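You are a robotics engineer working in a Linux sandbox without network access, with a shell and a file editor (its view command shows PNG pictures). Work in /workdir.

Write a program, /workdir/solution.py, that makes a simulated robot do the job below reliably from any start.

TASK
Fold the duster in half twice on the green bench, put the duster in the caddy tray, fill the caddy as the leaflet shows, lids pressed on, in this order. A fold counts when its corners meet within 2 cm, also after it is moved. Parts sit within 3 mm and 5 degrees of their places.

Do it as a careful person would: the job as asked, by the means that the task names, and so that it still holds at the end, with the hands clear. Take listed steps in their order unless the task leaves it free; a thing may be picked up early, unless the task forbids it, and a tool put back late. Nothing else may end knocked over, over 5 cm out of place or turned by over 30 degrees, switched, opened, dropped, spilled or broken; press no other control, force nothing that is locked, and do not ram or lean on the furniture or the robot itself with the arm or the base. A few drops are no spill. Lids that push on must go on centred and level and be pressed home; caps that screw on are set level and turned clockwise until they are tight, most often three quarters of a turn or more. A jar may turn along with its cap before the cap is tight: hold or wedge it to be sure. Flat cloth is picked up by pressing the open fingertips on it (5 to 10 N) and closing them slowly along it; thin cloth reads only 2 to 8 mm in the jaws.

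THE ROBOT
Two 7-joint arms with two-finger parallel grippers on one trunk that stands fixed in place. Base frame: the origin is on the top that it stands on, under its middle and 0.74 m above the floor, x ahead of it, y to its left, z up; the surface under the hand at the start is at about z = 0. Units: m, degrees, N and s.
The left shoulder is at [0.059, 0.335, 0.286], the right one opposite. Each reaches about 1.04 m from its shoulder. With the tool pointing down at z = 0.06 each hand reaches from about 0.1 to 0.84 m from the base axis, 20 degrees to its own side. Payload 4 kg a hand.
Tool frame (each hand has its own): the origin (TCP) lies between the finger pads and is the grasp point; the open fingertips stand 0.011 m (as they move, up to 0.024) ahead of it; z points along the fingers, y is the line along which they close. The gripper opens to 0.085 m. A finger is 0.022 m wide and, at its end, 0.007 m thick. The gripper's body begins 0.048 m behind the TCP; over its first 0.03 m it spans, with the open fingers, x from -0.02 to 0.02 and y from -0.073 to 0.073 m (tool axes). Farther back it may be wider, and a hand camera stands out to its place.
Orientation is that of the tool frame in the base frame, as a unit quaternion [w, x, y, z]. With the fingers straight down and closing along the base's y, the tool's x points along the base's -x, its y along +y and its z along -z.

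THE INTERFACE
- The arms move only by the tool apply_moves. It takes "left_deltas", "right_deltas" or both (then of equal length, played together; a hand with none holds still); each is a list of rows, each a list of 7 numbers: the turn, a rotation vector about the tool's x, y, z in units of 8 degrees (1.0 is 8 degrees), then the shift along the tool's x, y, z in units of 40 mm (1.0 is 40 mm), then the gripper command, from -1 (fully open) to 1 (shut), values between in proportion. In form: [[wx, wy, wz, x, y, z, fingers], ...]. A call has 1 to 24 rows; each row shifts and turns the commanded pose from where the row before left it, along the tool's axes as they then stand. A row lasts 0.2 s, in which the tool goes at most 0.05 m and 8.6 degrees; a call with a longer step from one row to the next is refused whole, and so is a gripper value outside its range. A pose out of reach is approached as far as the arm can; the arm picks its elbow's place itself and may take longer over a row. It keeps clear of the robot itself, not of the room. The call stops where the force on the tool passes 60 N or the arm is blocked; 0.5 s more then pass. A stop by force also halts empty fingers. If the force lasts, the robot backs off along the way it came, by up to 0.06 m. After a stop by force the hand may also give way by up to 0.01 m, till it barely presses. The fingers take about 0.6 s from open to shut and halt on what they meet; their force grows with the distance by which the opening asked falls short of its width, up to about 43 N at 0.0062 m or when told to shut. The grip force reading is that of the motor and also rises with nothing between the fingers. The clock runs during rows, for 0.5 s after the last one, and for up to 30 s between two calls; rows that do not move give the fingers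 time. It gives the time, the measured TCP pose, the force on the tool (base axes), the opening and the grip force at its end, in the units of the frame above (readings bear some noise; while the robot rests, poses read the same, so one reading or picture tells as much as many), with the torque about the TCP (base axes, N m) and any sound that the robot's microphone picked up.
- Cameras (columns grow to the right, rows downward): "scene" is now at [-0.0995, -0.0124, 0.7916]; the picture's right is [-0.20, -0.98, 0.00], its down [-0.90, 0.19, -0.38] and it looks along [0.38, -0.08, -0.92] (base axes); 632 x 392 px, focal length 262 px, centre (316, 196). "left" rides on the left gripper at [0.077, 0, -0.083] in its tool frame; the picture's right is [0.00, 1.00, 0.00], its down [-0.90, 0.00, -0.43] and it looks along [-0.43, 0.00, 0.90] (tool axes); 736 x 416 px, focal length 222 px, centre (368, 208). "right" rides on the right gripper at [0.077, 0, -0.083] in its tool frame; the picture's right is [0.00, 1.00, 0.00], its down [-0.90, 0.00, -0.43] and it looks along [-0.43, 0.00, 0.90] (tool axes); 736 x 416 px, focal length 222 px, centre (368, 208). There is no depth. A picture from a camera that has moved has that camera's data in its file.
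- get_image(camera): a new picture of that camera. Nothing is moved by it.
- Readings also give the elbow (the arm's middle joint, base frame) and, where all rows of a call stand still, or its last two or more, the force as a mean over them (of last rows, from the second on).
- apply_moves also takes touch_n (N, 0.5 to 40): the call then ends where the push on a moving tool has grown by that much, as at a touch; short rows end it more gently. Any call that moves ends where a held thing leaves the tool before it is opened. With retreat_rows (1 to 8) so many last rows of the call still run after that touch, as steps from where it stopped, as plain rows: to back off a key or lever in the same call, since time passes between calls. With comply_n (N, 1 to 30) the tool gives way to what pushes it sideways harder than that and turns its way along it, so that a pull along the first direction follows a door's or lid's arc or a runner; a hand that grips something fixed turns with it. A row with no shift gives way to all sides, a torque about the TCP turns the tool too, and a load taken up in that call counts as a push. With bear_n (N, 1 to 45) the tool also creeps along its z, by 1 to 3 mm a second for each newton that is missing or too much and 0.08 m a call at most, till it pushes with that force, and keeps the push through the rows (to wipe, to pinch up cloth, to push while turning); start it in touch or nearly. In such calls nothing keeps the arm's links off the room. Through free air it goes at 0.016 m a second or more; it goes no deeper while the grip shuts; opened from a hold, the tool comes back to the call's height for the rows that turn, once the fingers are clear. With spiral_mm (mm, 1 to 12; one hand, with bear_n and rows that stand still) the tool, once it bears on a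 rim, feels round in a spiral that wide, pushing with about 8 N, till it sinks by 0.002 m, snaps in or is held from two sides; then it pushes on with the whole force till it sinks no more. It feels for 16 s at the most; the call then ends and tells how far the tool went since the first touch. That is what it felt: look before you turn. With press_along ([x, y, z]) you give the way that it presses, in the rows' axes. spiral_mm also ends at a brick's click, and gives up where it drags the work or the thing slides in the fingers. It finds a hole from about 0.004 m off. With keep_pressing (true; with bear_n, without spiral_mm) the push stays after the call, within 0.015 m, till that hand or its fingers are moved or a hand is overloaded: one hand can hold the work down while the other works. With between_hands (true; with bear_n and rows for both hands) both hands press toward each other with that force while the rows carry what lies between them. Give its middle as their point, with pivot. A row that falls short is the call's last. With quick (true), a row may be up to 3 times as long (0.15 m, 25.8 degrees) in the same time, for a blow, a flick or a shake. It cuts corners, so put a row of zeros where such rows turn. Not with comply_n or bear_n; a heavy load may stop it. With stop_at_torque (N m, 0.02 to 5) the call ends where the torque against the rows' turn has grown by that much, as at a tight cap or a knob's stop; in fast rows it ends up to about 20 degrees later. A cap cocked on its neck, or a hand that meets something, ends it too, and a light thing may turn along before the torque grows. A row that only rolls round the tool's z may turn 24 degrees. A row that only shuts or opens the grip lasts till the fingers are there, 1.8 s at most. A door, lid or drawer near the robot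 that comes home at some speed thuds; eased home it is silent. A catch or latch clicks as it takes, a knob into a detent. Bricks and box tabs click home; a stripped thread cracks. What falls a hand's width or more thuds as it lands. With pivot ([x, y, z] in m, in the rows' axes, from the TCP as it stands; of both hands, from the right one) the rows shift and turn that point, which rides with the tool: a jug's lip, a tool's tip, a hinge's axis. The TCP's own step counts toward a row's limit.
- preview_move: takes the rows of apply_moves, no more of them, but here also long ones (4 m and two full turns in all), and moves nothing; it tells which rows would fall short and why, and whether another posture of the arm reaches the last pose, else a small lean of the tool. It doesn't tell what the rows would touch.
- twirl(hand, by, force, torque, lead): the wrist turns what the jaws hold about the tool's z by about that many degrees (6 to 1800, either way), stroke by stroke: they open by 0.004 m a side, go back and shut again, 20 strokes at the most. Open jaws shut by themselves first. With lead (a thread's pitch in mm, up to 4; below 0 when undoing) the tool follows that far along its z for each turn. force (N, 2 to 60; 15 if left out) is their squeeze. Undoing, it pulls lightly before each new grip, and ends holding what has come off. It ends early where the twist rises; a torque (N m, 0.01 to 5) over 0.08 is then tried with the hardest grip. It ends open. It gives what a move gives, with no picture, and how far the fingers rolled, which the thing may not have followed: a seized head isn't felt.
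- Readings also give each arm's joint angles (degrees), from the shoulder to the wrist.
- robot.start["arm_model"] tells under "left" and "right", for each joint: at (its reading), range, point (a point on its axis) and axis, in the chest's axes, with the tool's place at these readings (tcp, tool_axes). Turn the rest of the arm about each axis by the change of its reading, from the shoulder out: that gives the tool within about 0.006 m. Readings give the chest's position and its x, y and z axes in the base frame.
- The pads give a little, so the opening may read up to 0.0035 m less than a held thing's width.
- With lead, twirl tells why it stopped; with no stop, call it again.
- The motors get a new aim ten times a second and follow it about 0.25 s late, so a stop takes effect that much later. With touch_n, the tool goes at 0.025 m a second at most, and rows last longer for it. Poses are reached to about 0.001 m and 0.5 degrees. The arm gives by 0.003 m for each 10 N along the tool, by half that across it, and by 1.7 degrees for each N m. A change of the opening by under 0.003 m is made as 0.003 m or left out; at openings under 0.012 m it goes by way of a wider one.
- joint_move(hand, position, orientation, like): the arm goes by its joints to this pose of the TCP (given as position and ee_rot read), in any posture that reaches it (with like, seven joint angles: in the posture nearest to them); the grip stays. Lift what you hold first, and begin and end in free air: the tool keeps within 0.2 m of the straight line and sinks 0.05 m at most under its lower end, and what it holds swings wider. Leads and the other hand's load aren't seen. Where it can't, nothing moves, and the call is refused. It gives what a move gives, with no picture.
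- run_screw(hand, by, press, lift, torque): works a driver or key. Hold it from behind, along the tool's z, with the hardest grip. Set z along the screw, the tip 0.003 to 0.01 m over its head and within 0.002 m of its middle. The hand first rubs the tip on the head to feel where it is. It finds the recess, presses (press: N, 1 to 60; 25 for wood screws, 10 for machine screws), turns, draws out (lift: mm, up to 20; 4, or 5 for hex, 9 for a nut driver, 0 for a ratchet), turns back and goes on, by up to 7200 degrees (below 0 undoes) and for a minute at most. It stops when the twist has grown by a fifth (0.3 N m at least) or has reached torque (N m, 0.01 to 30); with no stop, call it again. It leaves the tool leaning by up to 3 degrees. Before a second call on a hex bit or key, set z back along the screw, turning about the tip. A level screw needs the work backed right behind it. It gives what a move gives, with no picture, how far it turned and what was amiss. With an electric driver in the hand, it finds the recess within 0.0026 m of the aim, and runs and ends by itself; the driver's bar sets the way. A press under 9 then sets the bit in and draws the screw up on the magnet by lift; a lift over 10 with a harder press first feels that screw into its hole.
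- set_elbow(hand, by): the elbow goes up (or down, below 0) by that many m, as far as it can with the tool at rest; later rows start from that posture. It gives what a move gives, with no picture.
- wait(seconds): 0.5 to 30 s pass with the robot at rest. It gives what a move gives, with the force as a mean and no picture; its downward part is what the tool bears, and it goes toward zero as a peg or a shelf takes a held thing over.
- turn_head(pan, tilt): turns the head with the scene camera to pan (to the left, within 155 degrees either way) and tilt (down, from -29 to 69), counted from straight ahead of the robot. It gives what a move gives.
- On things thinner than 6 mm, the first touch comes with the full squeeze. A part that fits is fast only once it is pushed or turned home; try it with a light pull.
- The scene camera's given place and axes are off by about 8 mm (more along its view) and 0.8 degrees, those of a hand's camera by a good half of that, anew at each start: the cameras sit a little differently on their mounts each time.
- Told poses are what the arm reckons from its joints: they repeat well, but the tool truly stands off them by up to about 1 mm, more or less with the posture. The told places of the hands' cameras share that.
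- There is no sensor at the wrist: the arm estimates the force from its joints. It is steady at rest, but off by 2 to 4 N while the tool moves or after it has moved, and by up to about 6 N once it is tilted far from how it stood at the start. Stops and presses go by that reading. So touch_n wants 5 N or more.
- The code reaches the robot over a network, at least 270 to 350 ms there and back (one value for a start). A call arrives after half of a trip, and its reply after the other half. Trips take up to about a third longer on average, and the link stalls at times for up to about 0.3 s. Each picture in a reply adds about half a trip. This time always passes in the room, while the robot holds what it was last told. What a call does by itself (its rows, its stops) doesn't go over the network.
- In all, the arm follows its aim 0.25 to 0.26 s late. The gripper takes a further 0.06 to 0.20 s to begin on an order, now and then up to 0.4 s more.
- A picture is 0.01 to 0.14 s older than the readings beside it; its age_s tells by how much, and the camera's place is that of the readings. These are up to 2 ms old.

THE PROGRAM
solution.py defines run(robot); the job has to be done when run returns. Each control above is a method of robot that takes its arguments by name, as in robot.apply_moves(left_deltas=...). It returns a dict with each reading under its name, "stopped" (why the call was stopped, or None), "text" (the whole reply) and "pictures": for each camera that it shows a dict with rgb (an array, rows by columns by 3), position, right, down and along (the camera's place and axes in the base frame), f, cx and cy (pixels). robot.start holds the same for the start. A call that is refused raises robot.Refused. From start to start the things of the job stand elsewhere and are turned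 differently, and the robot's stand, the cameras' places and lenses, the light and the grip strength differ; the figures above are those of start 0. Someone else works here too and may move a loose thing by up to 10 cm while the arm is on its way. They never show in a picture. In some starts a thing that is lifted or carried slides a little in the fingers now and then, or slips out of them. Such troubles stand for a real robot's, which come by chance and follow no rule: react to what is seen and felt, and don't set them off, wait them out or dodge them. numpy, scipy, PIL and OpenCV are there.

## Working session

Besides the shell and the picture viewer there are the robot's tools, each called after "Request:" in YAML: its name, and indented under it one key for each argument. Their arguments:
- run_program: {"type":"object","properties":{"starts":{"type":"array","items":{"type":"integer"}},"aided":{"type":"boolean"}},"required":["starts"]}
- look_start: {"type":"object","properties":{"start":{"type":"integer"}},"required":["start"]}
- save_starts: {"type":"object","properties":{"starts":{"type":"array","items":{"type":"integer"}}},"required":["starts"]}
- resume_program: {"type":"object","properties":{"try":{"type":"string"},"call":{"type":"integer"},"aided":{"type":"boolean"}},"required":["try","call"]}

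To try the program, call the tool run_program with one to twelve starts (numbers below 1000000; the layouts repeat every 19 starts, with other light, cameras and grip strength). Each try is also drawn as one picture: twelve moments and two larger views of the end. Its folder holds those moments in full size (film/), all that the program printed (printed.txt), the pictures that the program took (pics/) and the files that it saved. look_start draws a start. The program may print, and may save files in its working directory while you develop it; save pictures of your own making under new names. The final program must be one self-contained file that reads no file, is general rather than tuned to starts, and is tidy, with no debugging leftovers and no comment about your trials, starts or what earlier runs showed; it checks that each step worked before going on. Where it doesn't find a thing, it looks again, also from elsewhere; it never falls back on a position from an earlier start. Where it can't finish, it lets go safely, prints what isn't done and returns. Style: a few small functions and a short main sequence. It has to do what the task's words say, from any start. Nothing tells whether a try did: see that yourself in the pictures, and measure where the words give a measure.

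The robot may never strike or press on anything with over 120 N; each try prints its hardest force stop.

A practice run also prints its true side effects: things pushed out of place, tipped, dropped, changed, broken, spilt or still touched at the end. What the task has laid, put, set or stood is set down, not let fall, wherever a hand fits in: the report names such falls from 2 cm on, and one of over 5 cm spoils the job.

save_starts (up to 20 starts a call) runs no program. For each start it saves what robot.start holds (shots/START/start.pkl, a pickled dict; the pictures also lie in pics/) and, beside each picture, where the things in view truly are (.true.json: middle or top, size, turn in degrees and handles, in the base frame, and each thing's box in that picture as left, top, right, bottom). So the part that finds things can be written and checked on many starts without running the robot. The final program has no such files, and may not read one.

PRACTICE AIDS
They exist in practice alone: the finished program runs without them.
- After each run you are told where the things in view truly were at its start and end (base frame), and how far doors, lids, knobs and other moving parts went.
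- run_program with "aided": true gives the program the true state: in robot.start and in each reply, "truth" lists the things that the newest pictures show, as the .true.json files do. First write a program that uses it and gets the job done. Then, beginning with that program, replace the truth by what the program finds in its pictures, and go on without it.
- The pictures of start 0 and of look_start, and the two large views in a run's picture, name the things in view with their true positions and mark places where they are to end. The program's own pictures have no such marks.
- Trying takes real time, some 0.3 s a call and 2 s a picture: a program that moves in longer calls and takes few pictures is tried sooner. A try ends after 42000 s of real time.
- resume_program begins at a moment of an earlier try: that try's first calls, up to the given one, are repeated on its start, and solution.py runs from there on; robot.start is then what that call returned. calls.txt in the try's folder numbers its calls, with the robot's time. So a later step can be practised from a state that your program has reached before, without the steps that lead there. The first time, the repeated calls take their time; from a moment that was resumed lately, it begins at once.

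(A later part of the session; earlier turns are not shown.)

Request:
run_program:
  starts: [0,1,2,3,4,5,6,7,8,9,10,11]
  aided: true

```text
start 0: the program ran to its end; ended at 410 s after 171 calls; force stops 0; side effects: none; picture: runs/027_start0/film.png
truly, at the start (base frame, m): duster middle [0.365, 0.42, 0.017], its own corners [[0.29, 0.347, 0.012], [0.268, 0.432, 0.014], [0.429, 0.43, 0.001], [0.409, 0.327, 0.001]], 25% lying open; green bench top [0.375, -0.085, 0.0], turned 90.0 degrees; caddy tray top [0.415, -0.028, 0.018], turned 90.0 degrees; small oil bottle middle [0.147, -0.386, 0.015], turned -90.0 degrees; small cleaner bottle middle [0.269, -0.431, 0.015], turned 180.0 degrees; small cream bottle middle [0.278, -0.203, 0.053], turned 119.0 degrees; polish tin middle [0.195, 0.052, 0.022], turned -177.0 degrees; polish tin middle [0.272, -0.048, 0.026], turned 83.0 degrees; shine brush middle [0.187, -0.301, 0.023], turned 127.0 degrees; polish knob middle [0.357, -0.447, 0.014], turned -37.0 degrees; polish lid middle [0.466, -0.357, 0.017], turned 21.0 degrees; polish lid middle [0.201, -0.122, 0.016], turned -10.0 degrees; care caddy middle [0.415, -0.107, 0.026], turned -90.0 degrees; caddy board middle [0.365, -0.155, 0.006], turned -90.0 degrees; caddy leaflet middle [0.664, -0.065, 0.133], turned -93.0 degrees
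truly, at the end (base frame, m): duster middle [0.407, -0.028, 0.022], its own corners [[0.341, 0.044, 0.019], [0.341, 0.038, 0.019], [0.324, 0.032, 0.02], [0.325, 0.028, 0.024]], 28% lying open; green bench top [0.375, -0.085, 0.0], turned 90.0 degrees; caddy tray top [0.415, -0.028, 0.018], turned 90.0 degrees; small oil bottle middle [0.147, -0.386, 0.015], turned -90.0 degrees; small cleaner bottle middle [0.269, -0.431, 0.015], turned 180.0 degrees; small cream bottle middle [0.278, -0.203, 0.053], turned 119.0 degrees; polish tin middle [0.195, 0.052, 0.022], turned -177.0 degrees; polish tin middle [0.272, -0.048, 0.026], turned 83.0 degrees; shine brush middle [0.187, -0.301, 0.023], turned 127.0 degrees; polish knob middle [0.357, -0.447, 0.014], turned -37.0 degrees; polish lid middle [0.466, -0.357, 0.017], turned 21.0 degrees; polish lid middle [0.201, -0.122, 0.016], turned -10.0 degrees; care caddy middle [0.415, -0.107, 0.026], turned -90.0 degrees; caddy board middle [0.365, -0.155, 0.006], turned -90.0 degrees; caddy leaflet middle [0.664, -0.065, 0.133], turned -93.0 degrees
truly, parts that move: brown mailer right inner wall turns from 90 (shut) to 0 (open) degrees: 0 at the start, 0 to 0 on the way, 0 at the end; brown mailer right wall top turns from 90 (shut) to 0 (open) degrees: 0 at the start, 0 to 0 on the way, 0 at the end; brown mailer right outer wall turns from 90 (shut) to 0 (open) degrees: -0 at the start, -0 to -0 on the way, -0 at the end

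start 1: the program ran to its end; ended at 381 s after 161 calls; force stops 0; side effects: none; picture: runs/027_start1/film.png
truly, at the start (base frame, m): duster middle [0.391, 0.361, 0.022], its own corners [[0.322, 0.299, 0.005], [0.308, 0.387, 0.001], [0.439, 0.337, 0.025], [0.438, 0.268, 0.001]], 20% lying open; green bench top [0.325, -0.135, 0.0], turned 90.0 degrees; caddy tray top [0.365, -0.078, 0.018], turned 90.0 degrees; small oil bottle middle [0.414, -0.489, 0.015], turned 2.0 degrees; small cleaner bottle middle [0.264, -0.383, 0.053], turned -104.0 degrees; small cream bottle middle [0.31, -0.395, 0.053], turned -90.0 degrees; polish tin middle [0.184, 0.043, 0.021], turned -31.0 degrees; polish tin middle [0.175, -0.051, 0.026], turned -46.0 degrees; shine brush middle [0.185, -0.407, 0.028], turned -102.0 degrees; polish knob middle [0.26, -0.432, 0.035], turned 76.0 degrees; polish lid middle [0.192, -0.315, 0.017], turned -172.0 degrees; polish lid middle [0.178, -0.169, 0.017], turned -65.0 degrees; caddy leaflet middle [0.593, -0.259, 0.133], turned -90.0 degrees; care caddy middle [0.365, -0.157, 0.026], turned -90.0 degrees; caddy board middle [0.315, -0.205, 0.006], turned -90.0 degrees
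truly, at the end (base frame, m): duster middle [0.387, -0.059, 0.024], its own corners [[0.339, 0.016, 0.045], [0.357, 0.019, 0.047], [0.345, 0.021, 0.048], [0.337, 0.019, 0.045]], 25% lying open; green bench top [0.325, -0.135, 0.0], turned 90.0 degrees; caddy tray top [0.365, -0.078, 0.018], turned 90.0 degrees; small oil bottle middle [0.414, -0.489, 0.015], turned 2.0 degrees; small cleaner bottle middle [0.264, -0.383, 0.053], turned -104.0 degrees; small cream bottle middle [0.31, -0.395, 0.053], turned -90.0 degrees; polish tin middle [0.184, 0.043, 0.021], turned -31.0 degrees; polish tin middle [0.175, -0.051, 0.026], turned -46.0 degrees; shine brush middle [0.185, -0.407, 0.028], turned -102.0 degrees; polish knob middle [0.26, -0.432, 0.035], turned 76.0 degrees; polish lid middle [0.192, -0.315, 0.017], turned -172.0 degrees; polish lid middle [0.178, -0.169, 0.017], turned -65.0 degrees; care caddy middle [0.365, -0.157, 0.026], turned -90.0 degrees; caddy board middle [0.315, -0.205, 0.006], turned -90.0 degrees; caddy leaflet middle [0.593, -0.259, 0.133], turned -90.0 degrees
truly, parts that move: brown mailer right inner wall turns from 90 (shut) to 0 (open) degrees: 0 at the start, 0 to 0 on the way, 0 at the end; brown mailer right lid wing turns from 90 (shut) to 0 (open) degrees: 0 at the start, 0 to 0 on the way, 0 at the end; brown mailer right outer wall turns from 90 (shut) to 0 (open) degrees: -0 at the start, -0 to -0 on the way, -0 at the end; brown mailer right wall top turns from 90 (shut) to 0 (open) degrees: 0 at the start, 0 to 0 on the way, 0 at the end

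start 2: the program ran to its end; ended at 331 s after 134 calls; force stops 0; side effects: none; picture: runs/027_start2/film.png
truly, at the start (base frame, m): duster middle [0.385, 0.302, 0.017], its own corners [[0.294, 0.245, 0.001], [0.292, 0.323, 0.018], [0.478, 0.327, 0.001], [0.452, 0.223, 0.001]], 25% lying open; green bench top [0.375, -0.185, 0.0], turned 90.0 degrees; caddy tray top [0.415, -0.128, 0.018], turned 90.0 degrees; small oil bottle middle [0.335, -0.545, 0.015], turned -1.0 degrees; small cleaner bottle middle [0.305, -0.423, 0.053], turned 77.0 degrees; small cream bottle middle [0.383, -0.432, 0.053], turned -52.0 degrees; polish tin middle [0.213, -0.021, 0.026], turned -177.0 degrees; polish tin middle [0.192, -0.111, 0.021], turned 115.0 degrees; shine brush middle [0.234, -0.507, 0.023], turned 149.0 degrees; polish knob middle [0.413, -0.547, 0.014], turned -157.0 degrees; polish lid middle [0.26, -0.311, 0.017], turned -22.0 degrees; polish lid middle [0.225, -0.192, 0.017], turned -95.0 degrees; care caddy middle [0.415, -0.207, 0.026], turned -90.0 degrees; caddy board middle [0.365, -0.255, 0.006], turned -90.0 degrees; caddy leaflet middle [0.648, -0.245, 0.133], turned -89.0 degrees
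truly, at the end (base frame, m): duster middle [0.299, 0.14, 0.007], its own corners [[0.248, 0.227, 0.001], [0.276, 0.207, 0.001], [0.192, 0.165, 0.001], [0.192, 0.163, 0.002]], 30% lying open; green bench top [0.375, -0.185, 0.0], turned 90.0 degrees; caddy tray top [0.415, -0.128, 0.018], turned 90.0 degrees; small oil bottle middle [0.335, -0.545, 0.015], turned -1.0 degrees; small cleaner bottle middle [0.305, -0.423, 0.053], turned 77.0 degrees; small cream bottle middle [0.383, -0.432, 0.053], turned -52.0 degrees; polish tin middle [0.213, -0.021, 0.026], turned -177.0 degrees; polish tin middle [0.192, -0.111, 0.021], turned 115.0 degrees; shine brush middle [0.234, -0.507, 0.023], turned 149.0 degrees; polish lid middle [0.26, -0.311, 0.017], turned -22.0 degrees; polish lid middle [0.225, -0.192, 0.017], turned -95.0 degrees; care caddy middle [0.415, -0.207, 0.026], turned -90.0 degrees; caddy board middle [0.365, -0.255, 0.006], turned -90.0 degrees; caddy leaflet middle [0.648, -0.245, 0.133], turned -89.0 degrees
truly, parts that move: brown mailer right inner wall turns from 90 (shut) to 0 (open) degrees: 0 at the start, 0 to 0 on the way, 0 at the end; brown mailer right wall top turns from 90 (shut) to 0 (open) degrees: 0 at the start, 0 to 0 on the way, 0 at the end; brown mailer right front ear turns from 90 (shut) to 0 (open) degrees: -0 at the start, -0 to -0 on the way, -0 at the end; brown mailer right outer wall turns from 90 (shut) to 0 (open) degrees: -0 at the start, -0 to -0 on the way, -0 at the end

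start 3: the program ran to its end; ended at 378 s after 172 calls; force stops 0; side effects: none; picture: runs/027_start3/film.png
truly, at the start (base frame, m): duster middle [0.337, 0.361, 0.019], its own corners [[0.265, 0.293, 0.001], [0.25, 0.381, 0.011], [0.421, 0.375, 0.001], [0.403, 0.288, 0.001]], 23% lying open; green bench top [0.325, -0.135, 0.0], turned 90.0 degrees; caddy tray top [0.365, -0.078, 0.018], turned 90.0 degrees; small oil bottle middle [0.47, -0.489, 0.015], turned 2.0 degrees; small cleaner bottle middle [0.212, -0.481, 0.015], turned 0.0 degrees; small cream bottle middle [0.443, -0.368, 0.053], turned 72.0 degrees; polish tin middle [0.2, -0.01, 0.026], turned -90.0 degrees; polish tin middle [0.171, -0.096, 0.026], turned 12.0 degrees; shine brush middle [0.178, -0.351, 0.028], turned -77.0 degrees; polish knob middle [0.381, -0.396, 0.035], turned -117.0 degrees; polish lid middle [0.2, -0.267, 0.017], turned 90.0 degrees; polish lid middle [0.166, -0.17, 0.017], turned 173.0 degrees; care caddy middle [0.365, -0.157, 0.026], turned -90.0 degrees; caddy board middle [0.315, -0.205, 0.006], turned -90.0 degrees; caddy leaflet middle [0.616, -0.127, 0.133], turned -89.0 degrees
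truly, at the end (base frame, m): duster middle [0.361, -0.073, 0.022], its own corners [[0.299, 0.001, 0.023], [0.297, -0.003, 0.019], [0.284, -0.007, 0.022], [0.284, -0.009, 0.025]], 27% lying open; green bench top [0.325, -0.135, 0.0], turned 90.0 degrees; caddy tray top [0.365, -0.078, 0.018], turned 90.0 degrees; small oil bottle middle [0.47, -0.489, 0.015], turned 2.0 degrees; small cleaner bottle middle [0.212, -0.481, 0.015], turned 0.0 degrees; small cream bottle middle [0.443, -0.368, 0.053], turned 72.0 degrees; polish tin middle [0.2, -0.01, 0.026], turned -90.0 degrees; polish tin middle [0.171, -0.096, 0.026], turned 12.0 degrees; shine brush middle [0.178, -0.351, 0.028], turned -77.0 degrees; polish knob middle [0.381, -0.396, 0.035], turned -117.0 degrees; polish lid middle [0.2, -0.267, 0.017], turned 90.0 degrees; polish lid middle [0.166, -0.17, 0.017], turned 173.0 degrees; care caddy middle [0.365, -0.157, 0.026], turned -90.0 degrees; caddy board middle [0.315, -0.205, 0.006], turned -90.0 degrees; caddy leaflet middle [0.616, -0.127, 0.133], turned -89.0 degrees
truly, parts that move: brown mailer right inner wall turns from 90 (shut) to 0 (open) degrees: 0 at the start, 0 to 0 on the way, 0 at the end; brown mailer right wall top turns from 90 (shut) to 0 (open) degrees: 0 at the start, 0 to 0 on the way, 0 at the end; brown mailer right outer wall turns from 90 (shut) to 0 (open) degrees: -0 at the start, -0 to -0 on the way, -0 at the end; brown mailer right back ear turns from 90 (shut) to 0 (open) degrees: 0 at the start, 0 to 0 on the way, 0 at the end

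start 4: the program ran to its end; ended at 459 s after 217 calls; force stops 0; side effects: none; picture: runs/027_start4/film.png
truly, at the start (base frame, m): duster middle [0.388, 0.344, 0.018], its own corners [[0.303, 0.277, 0.014], [0.295, 0.354, 0.008], [0.446, 0.356, 0.001], [0.433, 0.251, 0.001]], 21% lying open; green bench top [0.375, -0.135, 0.0], turned 90.0 degrees; caddy tray top [0.415, -0.078, 0.018], turned 90.0 degrees; small oil bottle middle [0.364, -0.49, 0.015], turned 2.0 degrees; small cleaner bottle middle [0.482, -0.374, 0.053], turned 83.0 degrees; small cream bottle middle [0.434, -0.481, 0.015], turned -1.0 degrees; polish tin middle [0.222, 0.009, 0.026], turned -70.0 degrees; polish tin middle [0.329, -0.39, 0.026], turned -174.0 degrees; shine brush middle [0.206, -0.412, 0.028], turned 162.0 degrees; polish knob middle [0.495, -0.502, 0.014], turned 0.0 degrees; polish lid middle [0.21, -0.311, 0.017], turned 163.0 degrees; polish lid middle [0.25, -0.181, 0.017], turned 90.0 degrees; caddy leaflet middle [0.661, -0.147, 0.133], turned -88.0 degrees; care caddy middle [0.415, -0.157, 0.026], turned -90.0 degrees; caddy board middle [0.365, -0.205, 0.006], turned -90.0 degrees
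truly, at the end (base frame, m): duster middle [0.415, 0.207, 0.003], its own corners [[0.53, 0.13, 0.001], [0.305, 0.068, 0.001], [0.374, 0.35, 0.001], [0.571, 0.339, 0.003]], 80% lying open; green bench top [0.375, -0.135, 0.0], turned 90.0 degrees; caddy tray top [0.415, -0.078, 0.018], turned 90.0 degrees; small cleaner bottle middle [0.482, -0.374, 0.053], turned 83.0 degrees; polish tin middle [0.222, 0.009, 0.026], turned -70.0 degrees; shine brush middle [0.206, -0.412, 0.028], turned 162.0 degrees; polish knob middle [0.495, -0.502, 0.014], turned 0.0 degrees; polish lid middle [0.21, -0.311, 0.017], turned 163.0 degrees; polish lid middle [0.25, -0.181, 0.017], turned 90.0 degrees; care caddy middle [0.415, -0.157, 0.026], turned -90.0 degrees; caddy board middle [0.365, -0.205, 0.006], turned -90.0 degrees; caddy leaflet middle [0.661, -0.147, 0.133], turned -88.0 degrees
truly, parts that move: brown mailer right inner wall turns from 90 (shut) to 0 (open) degrees: 0 at the start, 0 to 0 on the way, 0 at the end; brown mailer right wall top turns from 90 (shut) to 0 (open) degrees: 0 at the start, 0 to 0 on the way, 0 at the end

start 5: the program ran to its end; ended at 361 s after 158 calls; force stops 0; side effects: none; picture: runs/027_start5/film.png
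truly, at the start (base frame, m): duster middle [0.403, 0.285, 0.016], its own corners [[0.307, 0.26, 0.001], [0.335, 0.347, 0.01], [0.473, 0.258, 0.001], [0.415, 0.185, 0.001]], 25% lying open; green bench top [0.375, -0.185, 0.0], turned 90.0 degrees; caddy tray top [0.415, -0.128, 0.018], turned 90.0 degrees; small oil bottle middle [0.269, -0.388, 0.053], turned 101.0 degrees; small cleaner bottle middle [0.571, -0.509, 0.015], turned -112.0 degrees; small cream bottle middle [0.47, -0.549, 0.015], turned -179.0 degrees; polish tin middle [0.208, -0.05, 0.026], turned -23.0 degrees; polish tin middle [0.192, -0.128, 0.021], turned -96.0 degrees; shine brush middle [0.194, -0.45, 0.025], turned 162.0 degrees; polish knob middle [0.315, -0.553, 0.014], turned -170.0 degrees; polish lid middle [0.228, -0.31, 0.017], turned 36.0 degrees; polish lid middle [0.25, -0.231, 0.017], turned 90.0 degrees; caddy leaflet middle [0.666, -0.244, 0.133], turned -91.0 degrees; care caddy middle [0.415, -0.207, 0.026], turned -90.0 degrees; caddy board middle [0.365, -0.255, 0.006], turned -90.0 degrees
truly, at the end (base frame, m): duster middle [0.453, -0.122, 0.03], its own corners [[0.399, -0.065, 0.022], [0.449, -0.067, 0.019], [0.404, -0.049, 0.019], [0.402, -0.052, 0.02]], 19% lying open; green bench top [0.375, -0.185, 0.0], turned 90.0 degrees; caddy tray top [0.415, -0.128, 0.018], turned 90.0 degrees; small oil bottle middle [0.269, -0.388, 0.053], turned 101.0 degrees; small cleaner bottle middle [0.571, -0.509, 0.015], turned -112.0 degrees; small cream bottle middle [0.47, -0.549, 0.015], turned -179.0 degrees; polish tin middle [0.208, -0.05, 0.026], turned -23.0 degrees; polish tin middle [0.192, -0.128, 0.021], turned -96.0 degrees; shine brush middle [0.194,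 -0.45, 0.025], turned 162.0 degrees; polish knob middle [0.315, -0.553, 0.014], turned -170.0 degrees; polish lid middle [0.228, -0.31, 0.017], turned 36.0 degrees; polish lid middle [0.25, -0.231, 0.017], turned 90.0 degrees; care caddy middle [0.415, -0.207, 0.026], turned -90.0 degrees; caddy board middle [0.365, -0.255, 0.006], turned -90.0 degrees; caddy leaflet middle [0.666, -0.244, 0.133], turned -91.0 degrees
truly, parts that move: brown mailer right inner wall turns from 90 (shut) to 0 (open) degrees: 0 at the start, 0 to 0 on the way, 0 at the end; brown mailer right wall top turns from 90 (shut) to 0 (open) degrees: 0 at the start, 0 to 0 on the way, 0 at the end

start 6: the program ran to its end; ended at 405 s after 169 calls; force stops 0; side effects: none; picture: runs/027_start6/film.png
truly, at the start (base frame, m): duster middle [0.351, 0.312, 0.018], its own corners [[0.27, 0.253, 0.003], [0.262, 0.338, 0.017], [0.457, 0.339, 0.001], [0.426, 0.237, 0.001]], 25% lying open; green bench top [0.375, -0.185, 0.0], turned 90.0 degrees; caddy tray top [0.415, -0.128, 0.018], turned 90.0 degrees; small cleaner bottle middle [0.213, -0.439, 0.053], turned -131.0 degrees; small cream bottle middle [0.378, -0.417, 0.053], turned -77.0 degrees; polish tin middle [0.216, -0.031, 0.026], turned -171.0 degrees; polish tin middle [0.275, -0.105, 0.026], turned -167.0 degrees; shine brush middle [0.443, -0.52, 0.014], turned 6.0 degrees; polish knob middle [0.312, -0.48, 0.035], turned 154.0 degrees; polish lid middle [0.24, -0.338, 0.017], turned 67.0 degrees; polish lid middle [0.2, -0.24, 0.015], turned 103.0 degrees; caddy board middle [0.365, -0.255, 0.006], turned -90.0 degrees; care caddy middle [0.415, -0.207, 0.026], turned -90.0 degrees; caddy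 leaflet middle [0.652, -0.183, 0.133], turned -89.0 degrees
truly, at the end (base frame, m): duster middle [0.407, -0.127, 0.022], its own corners [[0.338, -0.058, 0.023], [0.346, -0.06, 0.019], [0.324, -0.065, 0.025], [0.324, -0.072, 0.027]], 27% lying open; green bench top [0.375, -0.185, 0.0], turned 90.0 degrees; caddy tray top [0.415, -0.128, 0.018], turned 90.0 degrees; small oil bottle middle [0.218, -0.531, 0.015], turned 0.0 degrees; small cleaner bottle middle [0.213, -0.439, 0.053], turned -131.0 degrees; small cream bottle middle [0.378, -0.417, 0.053], turned -77.0 degrees; polish tin middle [0.216, -0.031, 0.026], turned -171.0 degrees; polish tin middle [0.275, -0.105, 0.026], turned -167.0 degrees; shine brush middle [0.443, -0.52, 0.014], turned 6.0 degrees; polish knob middle [0.312, -0.48, 0.035], turned 154.0 degrees; polish lid middle [0.24, -0.338, 0.017], turned 67.0 degrees; polish lid middle [0.2, -0.24, 0.015], turned 103.0 degrees; care caddy middle [0.415, -0.207, 0.026], turned -90.0 degrees; caddy board middle [0.365, -0.255, 0.006], turned -90.0 degrees; caddy leaflet middle [0.652, -0.183, 0.133], turned -89.0 degrees
truly, parts that move: brown mailer right inner wall turns from 90 (shut) to 0 (open) degrees: 0 at the start, 0 to 0 on the way, 0 at the end; brown mailer right wall top turns from 90 (shut) to 0 (open) degrees: 0 at the start, 0 to 0 on the way, 0 at the end; brown mailer right outer wall turns from 90 (shut) to 0 (open) degrees: -0 at the start, -0 to -0 on the way, -0 at the end

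start 7: the program ran to its end; ended at 359 s after 159 calls; force stops 0; side effects: none; picture: runs/027_start7/film.png
truly, at the start (base frame, m): duster middle [0.412, 0.358, 0.016], its own corners [[0.336, 0.304, 0.001], [0.322, 0.392, 0.011], [0.485, 0.348, 0.001], [0.445, 0.264, 0.001]], 25% lying open; green bench top [0.375, -0.085, 0.0], turned 90.0 degrees; caddy tray top [0.415, -0.028, 0.018], turned 90.0 degrees; small oil bottle middle [0.386, -0.407, 0.041], turned -50.0 degrees; small cleaner bottle middle [0.522, -0.345, 0.053], turned -94.0 degrees; small cream bottle middle [0.328, -0.431, 0.015], turned 0.0 degrees; polish tin middle [0.231, 0.093, 0.021], turned -31.0 degrees; polish tin middle [0.213, -0.015, 0.026], turned -40.0 degrees; shine brush middle [0.209, -0.311, 0.028], turned 47.0 degrees; polish knob middle [0.218, -0.386, 0.035], turned -31.0 degrees; polish lid middle [0.25, -0.217, 0.017], turned 90.0 degrees; polish lid middle [0.25, -0.131, 0.017], turned 90.0 degrees; care caddy middle [0.415, -0.107, 0.026], turned -90.0 degrees; caddy board middle [0.365, -0.155, 0.006], turned -90.0 degrees; caddy leaflet middle [0.648, -0.082, 0.133], turned -92.0 degrees
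truly, at the end (base frame, m): duster middle [0.425, -0.019, 0.022], its own corners [[0.364, 0.052, 0.025], [0.379, 0.066, 0.026], [0.361, 0.061, 0.021], [0.36, 0.055, 0.023]], 28% lying open; green bench top [0.375, -0.085, 0.0], turned 90.0 degrees; caddy tray top [0.415, -0.028, 0.018], turned 90.0 degrees; small oil bottle middle [0.386, -0.407, 0.041], turned -50.0 degrees; small cleaner bottle middle [0.522, -0.345, 0.053], turned -94.0 degrees; small cream bottle middle [0.328, -0.431, 0.015], turned 0.0 degrees; polish tin middle [0.231, 0.093, 0.021], turned -31.0 degrees; polish tin middle [0.213, -0.015, 0.026], turned -40.0 degrees; shine brush middle [0.209, -0.311, 0.028], turned 47.0 degrees; polish knob middle [0.218, -0.386, 0.035], turned -31.0 degrees; polish lid middle [0.25, -0.217, 0.017], turned 90.0 degrees; polish lid middle [0.25, -0.131, 0.017], turned 90.0 degrees; care caddy middle [0.415, -0.107, 0.026], turned -90.0 degrees; caddy board middle [0.365, -0.155, 0.006], turned -90.0 degrees; caddy leaflet middle [0.648, -0.082, 0.133], turned -92.0 degrees
truly, parts that move: brown mailer right inner wall turns from 90 (shut) to 0 (open) degrees: 0 at the start, 0 to 0 on the way, 0 at the end; brown mailer right wall top turns from 90 (shut) to 0 (open) degrees: 0 at the start, 0 to 0 on the way, 0 at the end; brown mailer right lid wing turns from 90 (shut) to 0 (open) degrees: 0 at the start, 0 to 0 on the way, 0 at the end; brown mailer right outer wall turns from 90 (shut) to 0 (open) degrees: -0 at the start, -0 to -0 on the way, -0 at the end

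start 8: the program ran to its end; ended at 327 s after 156 calls; force stops 0; side effects: none; picture: runs/027_start8/film.png
truly, at the start (base frame, m): duster middle [0.329, 0.331, 0.017], its own corners [[0.239, 0.271, 0.006], [0.24, 0.351, 0.009], [0.41, 0.35, 0.001], [0.349, 0.234, 0.001]], 25% lying open; green bench top [0.375, -0.185, 0.0], turned 90.0 degrees; caddy tray top [0.415, -0.128, 0.018], turned 90.0 degrees; small oil bottle middle [0.452, -0.418, 0.053], turned -179.0 degrees; small cleaner bottle middle [0.504, -0.44, 0.053], turned -78.0 degrees; small cream bottle middle [0.315, -0.532, 0.015], turned -176.0 degrees; polish tin middle [0.256, -0.041, 0.026], turned -117.0 degrees; polish tin middle [0.25, -0.145, 0.026], turned -90.0 degrees; shine brush middle [0.165, -0.433, 0.014], turned 77.0 degrees; polish knob middle [0.373, -0.43, 0.035], turned 89.0 degrees; polish lid middle [0.221, -0.317, 0.017], turned -162.0 degrees; polish lid middle [0.214, -0.237, 0.017], turned 175.0 degrees; care caddy middle [0.415, -0.207, 0.026], turned -90.0 degrees; caddy board middle [0.365, -0.255, 0.006], turned -90.0 degrees; caddy leaflet middle [0.675, -0.188, 0.133], turned -90.0 degrees
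truly, at the end (base frame, m): duster middle [0.446, -0.123, 0.029], its own corners [[0.383, -0.06, 0.024], [0.409, -0.072, 0.019], [0.39, -0.051, 0.019], [0.38, -0.058, 0.019]], 20% lying open; green bench top [0.375, -0.185, 0.0], turned 90.0 degrees; caddy tray top [0.415, -0.128, 0.018], turned 90.0 degrees; small oil bottle middle [0.452, -0.418, 0.053], turned -179.0 degrees; small cleaner bottle middle [0.504, -0.44, 0.053], turned -78.0 degrees; small cream bottle middle [0.315, -0.532, 0.015], turned -176.0 degrees; polish tin middle [0.256, -0.041, 0.026], turned -117.0 degrees; polish tin middle [0.25, -0.145, 0.026], turned -90.0 degrees; shine brush middle [0.165, -0.433, 0.014], turned 77.0 degrees; polish knob middle [0.373, -0.43, 0.035], turned 89.0 degrees; polish lid middle [0.221, -0.317, 0.017], turned -162.0 degrees; polish lid middle [0.214, -0.237, 0.017], turned 175.0 degrees; care caddy middle [0.415, -0.207, 0.026], turned -90.0 degrees; caddy board middle [0.365, -0.255, 0.006], turned -90.0 degrees; caddy leaflet middle [0.675, -0.188, 0.133], turned -90.0 degrees
truly, parts that move: brown mailer right inner wall turns from 90 (shut) to 0 (open) degrees: 0 at the start, 0 to 0 on the way, 0 at the end; brown mailer right wall top turns from 90 (shut) to 0 (open) degrees: 0 at the start, 0 to 0 on the way, 0 at the end; brown mailer right lid wing turns from 90 (shut) to 0 (open) degrees: 0 at the start, 0 to 0 on the way, 0 at the end

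start 9: the program ran to its end; ended at 429 s after 178 calls; force stops 0; side effects: none; picture: runs/027_start9/film.png
truly, at the start (base frame, m): duster middle [0.386, 0.369, 0.02], its own corners [[0.314, 0.285, 0.023], [0.292, 0.362, 0.003], [0.452, 0.376, 0.001], [0.446, 0.29, 0.001]], 22% lying open; green bench top [0.325, -0.135, 0.0], turned 90.0 degrees; caddy tray top [0.365, -0.078, 0.018], turned 90.0 degrees; small oil bottle middle [0.375, -0.395, 0.053], turned -90.0 degrees; small cleaner bottle middle [0.304, -0.398, 0.053], turned 67.0 degrees; small cream bottle middle [0.253, -0.502, 0.015], turned 0.0 degrees; polish tin middle [0.163, 0.011, 0.026], turned -155.0 degrees; polish tin middle [0.192, -0.105, 0.026], turned 150.0 degrees; shine brush middle [0.139, -0.432, 0.024], turned -153.0 degrees; polish knob middle [0.451, -0.387, 0.035], turned 124.0 degrees; polish lid middle [0.2, -0.267, 0.017], turned 90.0 degrees; polish lid middle [0.2, -0.181, 0.017], turned 90.0 degrees; care caddy middle [0.365, -0.157, 0.026], turned -90.0 degrees; caddy board middle [0.315, -0.205, 0.006], turned -90.0 degrees; caddy leaflet middle [0.613, -0.191, 0.133], turned -88.0 degrees
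truly, at the end (base frame, m): duster middle [0.361, -0.086, 0.03], its own corners [[0.289, -0.021, 0.019], [0.321, -0.017, 0.019], [0.274, -0.066, 0.022], [0.275, -0.071, 0.026]], 26% lying open; caddy tray top [0.365, -0.078, 0.018], turned 90.0 degrees; small oil bottle middle [0.375, -0.395, 0.053], turned -90.0 degrees; small cleaner bottle middle [0.304, -0.398, 0.053], turned 67.0 degrees; small cream bottle middle [0.253, -0.502, 0.015], turned 0.0 degrees; polish tin middle [0.163, 0.011, 0.026], turned -155.0 degrees; polish tin middle [0.192, -0.105, 0.026], turned 150.0 degrees; shine brush middle [0.139, -0.432, 0.024], turned -153.0 degrees; polish knob middle [0.451, -0.387, 0.035], turned 124.0 degrees; polish lid middle [0.2, -0.267, 0.017], turned 90.0 degrees; polish lid middle [0.2, -0.181, 0.017], turned 90.0 degrees; care caddy middle [0.365, -0.157, 0.026], turned -90.0 degrees; caddy board middle [0.315, -0.205, 0.006], turned -90.0 degrees; caddy leaflet middle [0.613, -0.191, 0.133], turned -88.0 degrees
truly, parts that move: brown mailer right inner wall turns from 90 (shut) to 0 (open) degrees: 0 at the start, 0 to 0 on the way, 0 at the end; brown mailer right wall top turns from 90 (shut) to 0 (open) degrees: 0 at the start, 0 to 0 on the way, 0 at the end; brown mailer right outer wall turns from 90 (shut) to 0 (open) degrees: -0 at the start, -0 to -0 on the way, -0 at the end; brown mailer right front ear turns from 90 (shut) to 0 (open) degrees: -0 at the start, -0 to -0 on the way, -0 at the end; brown mailer right back ear turns from 90 (shut) to 0 (open) degrees: 0 at the start, 0 to 0 on the way, 0 at the end

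start 10: the program ran to its end; ended at 369 s after 159 calls; force stops 0; side effects: none; picture: runs/027_start10/film.png
truly, at the start (base frame, m): duster middle [0.441, 0.405, 0.019], its own corners [[0.345, 0.358, 0.005], [0.352, 0.431, 0.021], [0.513, 0.407, 0.001], [0.47, 0.313, 0.001]], 22% lying open; green bench top [0.375, -0.085, 0.0], turned 90.0 degrees; caddy tray top [0.415, -0.028, 0.018], turned 90.0 degrees; small oil bottle middle [0.475, -0.448, 0.015], turned -1.0 degrees; small cleaner bottle middle [0.471, -0.32, 0.053], turned -169.0 degrees; small cream bottle middle [0.401, -0.351, 0.053], turned 106.0 degrees; polish tin middle [0.228, 0.046, 0.026], turned 33.0 degrees; polish tin middle [0.195, -0.053, 0.022], turned -79.0 degrees; shine brush middle [0.222, -0.296, 0.028], turned 14.0 degrees; polish knob middle [0.265, -0.365, 0.035], turned 45.0 degrees; polish lid middle [0.199, -0.215, 0.015], turned -52.0 degrees; polish lid middle [0.208, -0.129, 0.017], turned -83.0 degrees; caddy leaflet middle [0.66, -0.137, 0.133], turned -85.0 degrees; care caddy middle [0.415, -0.107, 0.026], turned -90.0 degrees; caddy board middle [0.365, -0.155, 0.006], turned -90.0 degrees; leather coin purse middle [0.405, 0.596, 0.008], turned -4.0 degrees
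truly, at the end (base frame, m): duster middle [0.432, -0.025, 0.028], its own corners [[0.366, 0.048, 0.026], [0.418, 0.019, 0.019], [0.368, 0.059, 0.02], [0.361, 0.051, 0.021]], 25% lying open; green bench top [0.375, -0.085, 0.0], turned 90.0 degrees; caddy tray top [0.415, -0.028, 0.018], turned 90.0 degrees; small oil bottle middle [0.475, -0.448, 0.015], turned -1.0 degrees; small cleaner bottle middle [0.471, -0.32, 0.053], turned -169.0 degrees; small cream bottle middle [0.401, -0.351, 0.053], turned 106.0 degrees; polish tin middle [0.228, 0.046, 0.026], turned 33.0 degrees; polish tin middle [0.195, -0.053, 0.022], turned -79.0 degrees; shine brush middle [0.222, -0.296, 0.028], turned 14.0 degrees; polish knob middle [0.265, -0.365, 0.035], turned 45.0 degrees; polish lid middle [0.199, -0.215, 0.015], turned -52.0 degrees; polish lid middle [0.208, -0.129, 0.017], turned -83.0 degrees; care caddy middle [0.415, -0.107, 0.026], turned -90.0 degrees; caddy board middle [0.365, -0.155, 0.006], turned -90.0 degrees; caddy leaflet middle [0.66, -0.137, 0.133], turned -85.0 degrees
truly, parts that move: brown mailer right inner wall turns from 90 (shut) to 0 (open) degrees: 0 at the start, 0 to 0 on the way, 0 at the end; brown mailer right wall top turns from 90 (shut) to 0 (open) degrees: 0 at the start, 0 to 0 on the way, 0 at the end; brown mailer right outer wall turns from 90 (shut) to 0 (open) degrees: -0 at the start, -0 to -0 on the way, -0 at the end

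start 11: the program ran to its end; ended at 389 s after 163 calls; force stops 0; side effects: none; picture: runs/027_start11/film.png
truly, at the start (base frame, m): duster middle [0.379, 0.326, 0.018], its own corners [[0.305, 0.291, 0.001], [0.297, 0.373, 0.004], [0.428, 0.318, 0.001], [0.387, 0.228, 0.001]], 25% lying open; green bench top [0.325, -0.135, 0.0], turned 90.0 degrees; caddy tray top [0.365, -0.078, 0.018], turned 90.0 degrees; small oil bottle middle [0.445, -0.493, 0.015], turned -1.0 degrees; small cleaner bottle middle [0.375, -0.374, 0.053], turned 85.0 degrees; small cream bottle middle [0.338, -0.421, 0.053], turned -10.0 degrees; polish tin middle [0.2, -0.01, 0.026], turned -90.0 degrees; polish tin middle [0.2, -0.095, 0.026], turned -90.0 degrees; shine brush middle [0.157, -0.412, 0.028], turned 84.0 degrees; polish knob middle [0.271, -0.419, 0.035], turned 89.0 degrees; polish lid middle [0.188, -0.288, 0.017], turned -101.0 degrees; polish lid middle [0.171, -0.174, 0.017], turned 169.0 degrees; caddy leaflet middle [0.609, -0.125, 0.133], turned -85.0 degrees; care caddy middle [0.365, -0.157, 0.026], turned -90.0 degrees; caddy board middle [0.315, -0.205, 0.006], turned -90.0 degrees
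truly, at the end (base frame, m): duster middle [0.386, -0.06, 0.024], its own corners [[0.341, 0.016, 0.048], [0.356, 0.018, 0.044], [0.338, 0.02, 0.047], [0.339, 0.017, 0.047]], 26% lying open; green bench top [0.325, -0.135, 0.0], turned 90.0 degrees; caddy tray top [0.365, -0.078, 0.018], turned 90.0 degrees; small oil bottle middle [0.445, -0.493, 0.015], turned -1.0 degrees; small cleaner bottle middle [0.375, -0.374, 0.053], turned 85.0 degrees; small cream bottle middle [0.338, -0.421, 0.053], turned -10.0 degrees; polish tin middle [0.2, -0.01, 0.026], turned -90.0 degrees; polish tin middle [0.2, -0.095, 0.026], turned -90.0 degrees; shine brush middle [0.157, -0.412, 0.028], turned 84.0 degrees; polish knob middle [0.271, -0.419, 0.035], turned 89.0 degrees; polish lid middle [0.188, -0.288, 0.017], turned -101.0 degrees; polish lid middle [0.171, -0.174, 0.017], turned 169.0 degrees; care caddy middle [0.365, -0.157, 0.026], turned -90.0 degrees; caddy board middle [0.315, -0.205, 0.006], turned -90.0 degrees; caddy leaflet middle [0.609, -0.125, 0.133], turned -85.0 degrees
truly, parts that move: brown mailer right inner wall turns from 90 (shut) to 0 (open) degrees: 0 at the start, 0 to 0 on the way, 0 at the end; brown mailer right outer wall turns from 90 (shut) to 0 (open) degrees: -0 at the start, -0 to -0 on the way, -0 at the end; brown mailer right wall top turns from 90 (shut) to 0 (open) degrees: 0 at the start, 0 to 0 on the way, 0 at the end; brown mailer right front ear turns from 90 (shut) to 0 (open) degrees: -0 at the start, -0 to -0 on the way, -0 at the end
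```

```bash
cd /workdir && cat dev/f2.sh && N=14 dev/f2.sh 027 0 1 2 3 4 5
```

```text
#!/bin/bash
# f2.sh run starts... : the log from the first fold on
r=$1; shift
for s in "$@"; do dev/lg.sh $r $s 200 | awk '/^[0-9]+ \{/{print} /L 2 /{on=1} on' | grep -E "^[0-9]+ \{|VIEW|TROUBLE|END|CRASH|pinched [0-9. ]+ \[\[|hung|laid|smoothed|call|regrip|no room" | sed -E "s/VIEW ([0-9]+) t [0-9]+ (L [A-Za-z0-9]+).* (w [0-9]+ hem [0-9]+).*open [0-9.]+/V\1 \2 \3/; s/'//g; s/stow_//g; s/ +/ /g; s/0\.00//g" | head -${N:-12}; done
0 {open1: 0.045,tent: 0.05,back: 0.015,open2: 0.035,higher: 0.012,carry: H}
V99 L 2 w 3 hem 6 GAP [5,3] z[3,3,1,1]
 pinched 48 35 118 [[-102,-90,3],[82,102,3],[84,106,1],[-102,-89,1]]
 hung 45 35 122 [[-11,6,33],[9,-7,33],[-6,1,24],[-8,0,26]]
 laid 125 [[-132,30,4],[-116,30,1],[-136,28,1],[-136,28,4]]
V135 L 4 w 1 hem 8 GAP 20 [[4,2,4],[20,2,1],[0,0,1],[0,0,4]]
 pinched 19 38 152 [[-131,28,4],[-121,25,1],[-141,22,1],[-140,22,4]]
 hung 19 38 156 [[-15,18,57],[-3,7,49],[-9,3,32],[-10,-2,33]]
 laid 159 [[-133,15,19],[-133,9,19],[-150,3,20],[-149,-1,24]]
V169 L None w 7 hem 21 GAP 23 [[17,12,19],[17,6,19],[0,0,20],[1,-4,24]]
1 {open1: 0.07,tent: 0.03,back: 3,open2: 0.04,carry: C,face: 0.03,open: 0.042}
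V100 L 2 w 2 hem 6 GAP [2,2] z[2,3,1,1]
 pinched 43 64 119 [[-97,-71,3],[71,97,3],[72,99,1],[-98,-69,1]]
 hung 41 61 123 [[-27,13,49],[10,-1,43],[-12,17,43],[-23,15,45]]
 laid 126 [[-109,45,3],[-84,32,1],[-96,46,1],[-109,47,1]]
V136 L 4 w 1 hem 7 GAP 29 [[-10,0,3],[13,-14,1],[0,0,1],[-12,1,1]]
 pinched 0 55 145 [[-93,150,3],[-74,139,1],[-86,153,1],[-95,152,1]]
 hung 0 35 147 [[21,132,5],[32,121,1],[28,132,2],[20,136,3]]
 laid 150 [[-81,154,45],[-63,157,47],[-75,159,48],[-83,157,45]]
V159 L 4 w 8 hem 16 GAP 20 [[-6,-5,45],[12,-2,47],[0,0,48],[-8,-2,45]]
2 {open1: 0.045,tent: 0.03,back: 3,open2: 0.03,carry: K,face: 0.03,open: 0.042}
V96 L 2 w 4 hem 9 GAP [6,5] z[2,3,2,1]
 pinched 19 29 115 [[-103,-86,3],[90,100,3],[106,107,3],[-104,-94,3]]
 hung 19 29 119 [[-20,16,34],[30,-12,34],[18,-43,1],[8,-48,1]]
 laid 122 [[-130,35,1],[-104,15,1],[-187,-26,1],[-188,-29,2]]
VIEW 132 t 327 L None [298,352] open 0.3 3-108 1-166 1-117 0h2 2h2
3 {open1: 0.045,tent: 0.03,back: 3,open2: 0.04,force2: 5,carry: H,force: 5}
V100 L 2 w 2 hem 7 GAP [5,3] z[3,3,1,1]
 pinched 55 44 119 [[-105,-83,3],[77,105,3],[79,109,1],[-106,-80,2]]
 hung 51 4 123 [[-10,17,34],[7,8,30],[-4,16,25],[-12,14,27]]
 laid 126 [[-130,39,5],[-116,40,1],[-133,38,1],[-133,39,4]]
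V136 L 4 w 1 hem 8 GAP 18 [[4,1,5],[18,2,1],[0,0,1],[0,1,4]]
 pinched 72 47 153 [[-120,41,5],[-114,38,1],[-131,37,2],[-131,37,5]]
 hung 29 47 157 [[-9,14,60],[-3,10,50],[-8,8,38],[-13,5,41]]
 laid 160 [[-123,22,22],[-126,19,19],[-139,15,22],[-139,12,25]]
V170 L None w 4 hem 16 GAP 18 [[15,8,23],[13,4,19],[0,0,22],[0,-2,25]]
4 {open1: 0.06,tent: 0.04,back: 5,open2: 0.035,carry: C,face: 0.03,open: 0.042,force: 5}
5 {open1: 0.045,tent: 0.05,back: 0.015,open2: 0.035,higher: 0.012,carry: K,face: 0.03,open: 0.042,force: 5}
V96 L 2 w 3 hem 8 GAP [19,5] z[3,12,1,1]
 pinched 36 36 115 [[-100,-92,3],[83,86,12],[88,102,1],[-98,-90,1]]
 hung 36 36 119 [[-13,0,34],[19,-9,45],[5,-3,26],[-6,1,31]]
 laid 122 [[-126,35,4],[-96,16,1],[-128,33,1],[-127,34,2]]
V132 L 4 w 1 hem 7 GAP 36 [[1,3,3],[32,-16,1],[0,0,1],[1,2,2]]
 pinched 0 36 141 [[-109,135,3],[-82,118,1],[-112,133,1],[-110,135,2]]
 hung 0 32 144 [[37,25,71],[58,43,83],[47,36,61],[43,34,65]]
 laid 148 [[-71,121,22],[-22,119,19],[-67,137,19],[-69,134,20]]
V156 L None w 12 hem 28 GAP 50 [[-5,-16,22],[45,-18,19],[0,0,19],[-2,-3,20]]
```

```bash
cd /workdir && N=14 dev/f2.sh 027 6 7 8 9 10 11; cat dev/cloth_notes.py
```

```text
6 {open1: 0.07,tent: 0.03,back: 3,open2: 0.04,carry: H}
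V97 L 2 w 2 hem 7 GAP [5,4] z[3,4,3,1]
 pinched 46 32 116 [[-96,-74,4],[69,93,4],[73,95,3],[-94,-74,2]]
 hung 46 32 120 [[-11,10,45],[12,9,46],[8,4,41],[-12,9,42]]
 laid 123 [[-114,41,3],[-94,38,1],[-117,35,1],[-112,36,2]]
V133 L 4 w 2 hem 5 GAP 23 [[1,7,4],[23,3,1],[0,0,1],[4,2,3]]
 pinched 24 32 150 [[-126,43,5],[-109,38,1],[-131,35,1],[-128,37,3]]
 hung 24 32 154 [[-9,11,54],[1,10,53],[4,8,40],[-9,3,41]]
 laid 157 [[-135,14,23],[-127,12,19],[-149,7,25],[-149,0,27]]
V167 L None w 7 hem 26 GAP 26 [[14,7,23],[22,5,19],[0,0,25],[0,-7,27]]
7 {open1: 0.045,tent: 0.03,back: 3,open2: 0.03,carry: C,face: 0.03,open: 0.042}
V99 L 2 w 3 hem 8 GAP [6,5] z[2,3,1,1]
 pinched 37 28 118 [[-105,-85,2],[78,104,3],[83,108,1],[-106,-82,1]]
 hung 37 28 122 [[-10,16,34],[7,5,31],[7,13,26],[-2,14,29]]
 laid 125 [[-129,37,5],[-118,37,1],[-134,37,1],[-132,36,3]]
V135 L 4 w 1 hem 7 GAP 17 [[4,0,5],[17,0,1],[0,0,1],[2,0,3]]
 pinched 0 32 144 [[-104,136,5],[-93,139,1],[-109,139,1],[-108,139,3]]
 hung 0 32 146 [[-36,120,5],[-24,120,1],[-40,125,1],[-38,124,3]]
 laid 149 [[-106,139,25],[-92,153,26],[-110,148,21],[-111,142,23]]
V157 L 4 w 5 hem 20 GAP 22 [[3,-9,25],[18,5,26],[0,0,21],[-1,-6,23]]
8 {open1: 0.045,tent: 0.03,back: 3,open2: 0.04,force2: 5,carry: K,face: 0.03,open: 0.042}
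V94 L 2 w 2 hem 8 GAP [9,8] z[9,3,2,1]
 pinched 39 51 113 [[-108,-81,9],[72,103,3],[78,109,2],[-108,-78,1]]
 hung 39 48 117 [[-19,19,33],[33,-6,34],[27,8,28],[9,12,28]]
 laid 120 [[-125,47,5],[-114,13,1],[-126,45,1],[-127,47,3]]
V130 L 4 w 1 hem 7 GAP 36 [[1,2,4],[12,-32,1],[0,0,1],[-1,2,3]]
 pinched 0 33 139 [[-96,146,4],[-87,115,1],[-98,146,1],[-99,147,3]]
 hung 0 33 142 [[30,18,61],[45,20,65],[46,17,55],[37,12,55]]
 laid 146 [[-88,127,24],[-62,115,19],[-82,136,19],[-92,128,19]]
V154 L None w 4 hem 22 GAP 32 [[-7,-9,24],[19,-21,19],[0,0,19],[-10,-7,19]]
9 {open1: 0.06,tent: 0.04,back: 5,open2: 0.035,carry: H,force: 5}
V106 L 2 w 2 hem 8 GAP [8,4] z[2,3,1,1]
 pinched 4 32 125 [[-99,-71,3],[73,91,3],[75,95,1],[-99,-69,1]]
 hung 4 32 129 [[-16,12,46],[30,4,50],[16,10,44],[4,16,45]]
 laid 132 [[-112,44,2],[-72,14,1],[-116,33,1],[-110,42,1]]
V142 L 4 w 2 hem 7 GAP 53 [[4,11,2],[48,-18,1],[0,0,1],[6,9,1]]
 pinched 24 32 159 [[-120,48,2],[-79,17,1],[-127,37,1],[-121,45,1]]
 hung 24 32 163 [[-11,8,50],[28,0,61],[23,-43,19],[22,-48,19]]
 laid 166 [[-132,3,19],[-102,4,19],[-149,-45,22],[-148,-50,26]]
V176 L None w 13 hem 14 GAP 71 [[15,45,19],[47,49,19],[0,0,22],[1,-5,26]]
10 {open1: 0.07,tent: 0.03,back: 3,open2: 0.04,carry: K,face: 0.03,open: 0.042,force: 5}
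V97 L 2 w 3 hem 7 GAP [6,9] z[10,3,1,1]
 pinched 44 32 116 [[-93,-70,10],[70,96,3],[70,99,1],[-96,-70,1]]
 hung 44 32 120 [[-15,20,51],[12,5,45],[2,14,41],[0,16,44]]
 laid 123 [[-110,40,14],[-99,35,1],[-118,39,4],[-115,41,6]]
V133 L 4 w 2 hem 8 GAP 19 [[8,2,13],[19,-2,1],[0,0,4],[3,2,6]]
 pinched 0 32 142 [[-100,136,13],[-88,133,1],[-108,136,4],[-105,138,6]]
 hung 0 32 145 [[22,36,72],[52,9,72],[37,17,59],[25,25,64]]
 laid 149 [[-106,138,25],[-53,107,19],[-101,148,20],[-109,139,21]]
V157 L 4 w 8 hem 13 GAP 65 [[-2,-11,26],[50,-40,19],[0,0,20],[-7,-8,21]]
11 {open1: 0.045,tent: 0.03,back: 3,open2: 0.03,carry: C,face: 0.03,open: 0.042,force: 5}
V102 L 2 w 2 hem 5 GAP [4,5] z[3,3,1,2]
 pinched 35 31 121 [[-108,-84,3],[78,107,3],[81,110,1],[-107,-83,2]]
 hung 35 31 125 [[-23,20,35],[9,-1,31],[-1,18,25],[-17,16,29]]
 laid 128 [[-128,41,4],[-116,21,3],[-131,41,1],[-130,40,3]]
V138 L 4 w 2 hem 9 GAP 26 [[4,0,4],[16,-20,4],[0,0,1],[1,-1,3]]
 pinched 0 51 147 [[-102,139,4],[-91,120,3],[-106,139,1],[-105,138,3]]
 hung 0 51 149 [[24,132,4],[20,110,1],[21,135,1],[21,134,3]]
 laid 152 [[-80,154,47],[-65,156,44],[-83,158,47],[-82,155,47]]
V161 L 4 w 7 hem 14 GAP 18 [[3,-4,48],[18,-2,44],[0,0,47],[1,-3,47]]
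STARTS={0: [0.4246, 0.1769, 0.2967], 1: [0.4418, 0.1262, 0.2593], 2: [0.4563, 0.056, 0.2677], 3: [0.4394, 0.1358, 0.2863], 4: [0.4511, 0.089, 0.2742], 5: [0.4522, 0.0832, 0.3067], 6: [0.3758, 0.0249, 0.2672], 7: [0.4154, 0.1979, 0.2984], 8: [0.3738, 0.0318, 0.3255], 9: [0.4453, 0.1134, 0.2506], 10: [0.5443, 0.2646, 0.2614], 11: [0.4461, 0.1124, 0.2299], 12: [0.5435, 0.009, 0.3041], 13: [0.4335, 0.1531, 0.2801], 14: [0.5361, 0.0898, 0.2304], 15: [0.3685, 0.0771, 0.3325], 16: [0.4225, 0.181, 0.3017], 17: [0.4461, 0.1124, 0.2301], 18: [0.5351, 0.0937, 0.2929]}
def which(rig): return min(STARTS,key=lambda s:norm(np.subtract(STARTS[s],rig.robot.start['left_position'])))
def mm(a): return str(np.round(np.array(a)*1000).astype(int).tolist()).replace(', ',',')
def tc(rig):
    t=true_things(rig,'duster') if rig.robot.truth else None
    return (np.array(t[0]['own_corners']),t[0]) if t else (None,None)
def cnote(rig,tag,hands,cam='left'):
    if not rig.robot.truth: return
    rig.robot.get_image(camera=cam); C,t=tc(rig)
    if C is None: return
    log('   ',tag,rig.robot.n,mm(C-tips_of(rig,list(hands))[0]*[1,1,0]))
def vnote(rig,view,layers):
    C,t=tc(rig); s=''
    if C is not None:
        D=norm(C[:,None]-C); s=f"open {t['lies_open']} "
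        if layers==2: s+='GAP '+mm([np.sort(D[i])[1] for i in (1,3)])+' z'+mm(C[:,2])
        elif layers==4 or D.max()<.08: s+='GAP '+mm(D.max())+' '+mm(C-C[2]*[1,1,0])
        elif t['lies_open']>.8: s+='off '+mm([norm((C-q)[:,:2]).min() for q in view.quad])+' z'+mm(C[:,2])
        else: s+=' '.join(f"{np.argmin(norm(C-c.point))}{'h' if c.hemmed else '-'}{norm(C-c.point).min()*1000:.0f}" for c in view.corners)
    log('VIEW',rig.robot.n,'t',round(rig.robot.t),'L',layers,mm(view.middle[:2]-[0,rig.room.board[1,3]]),*([mm(view.size),'bl',mm(view.blunt),'w',mm(view.waviness),'hem',mm(view.hem_depth())] if view.waviness<.03 else []),s)
def truth_of(rig,part,m):
    T=rig.robot.truth or []; T=T['things'] if isinstance(T,dict) else T
    T=[t for t in T if t['name'].split()[-1]==part.name.split()[-1] and t['name'].split()[0] in('small','polish','shine') and ('bottle' not in part.name or part.name in t['name'])]
    return min(T,key=lambda t:norm(m-t['centre'])) if T else None
def note(rig,tag,part,frame,q,ref):
    m=part.middle(frame); T=truth_of(rig,part,m)
    log(' ',tag,rig.robot.n,'q',round(q,2),'d',((m-part.middle(ref))*1000).round(1),'ang',round(angle_between(frame[:3,2],ref[:3,2]),1),*(['true-est',((T['centre']-m)*1000).round(1),'tilt',T['tilt']] if T else []))
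def prepare(rig):
    rig.folded=False
    rig.room=Room(*[search_station([look(rig,'scene')],(.42,-.13,0),.25,.012)]*2)
    rig.glide({h:[pose(level(rig.tool(h)[:3,3],.24),downward())] for h in HANDS})
    rig.travel('left',pose(rig.room.board[:3,3]+[-.02,.5,.2],downward(0,-15)))
    Pi,T=zip(*[(view(rig,HAND,p),rig.tool(HAND)) for p in SURVEY[HAND]])
    rig.room.caddy=search_station(Pi,rig.room.caddy[:3,3],.04,.004)
    calibrate(rig,HAND,Pi,T,.02); find_leaflet(rig.room,Pi); log('caddy',rig.room.caddy[:3,3],bearing(rig.room.caddy[:3,0]),rig.room.leaflet)
    rig.parts=leaflet_parts(); survey(rig,rig.parts,Pi)
    stand_back(rig,-.3)
    Pi,T=zip(*[(view(rig,'left',p),rig.tool('left')) for p in SURVEY['left']])
    calibrate(rig,'left',Pi,T,.0005); log('caddy',rig.room.caddy[:3,3],bearing(rig.room.caddy[:3,0]))
    middle=np.array([.39,rig.room.board[1,3]+.5,0])
    rig.travel('left',pose(middle+[0,-.06,.25],downward(200,-15)))
    return middle
```

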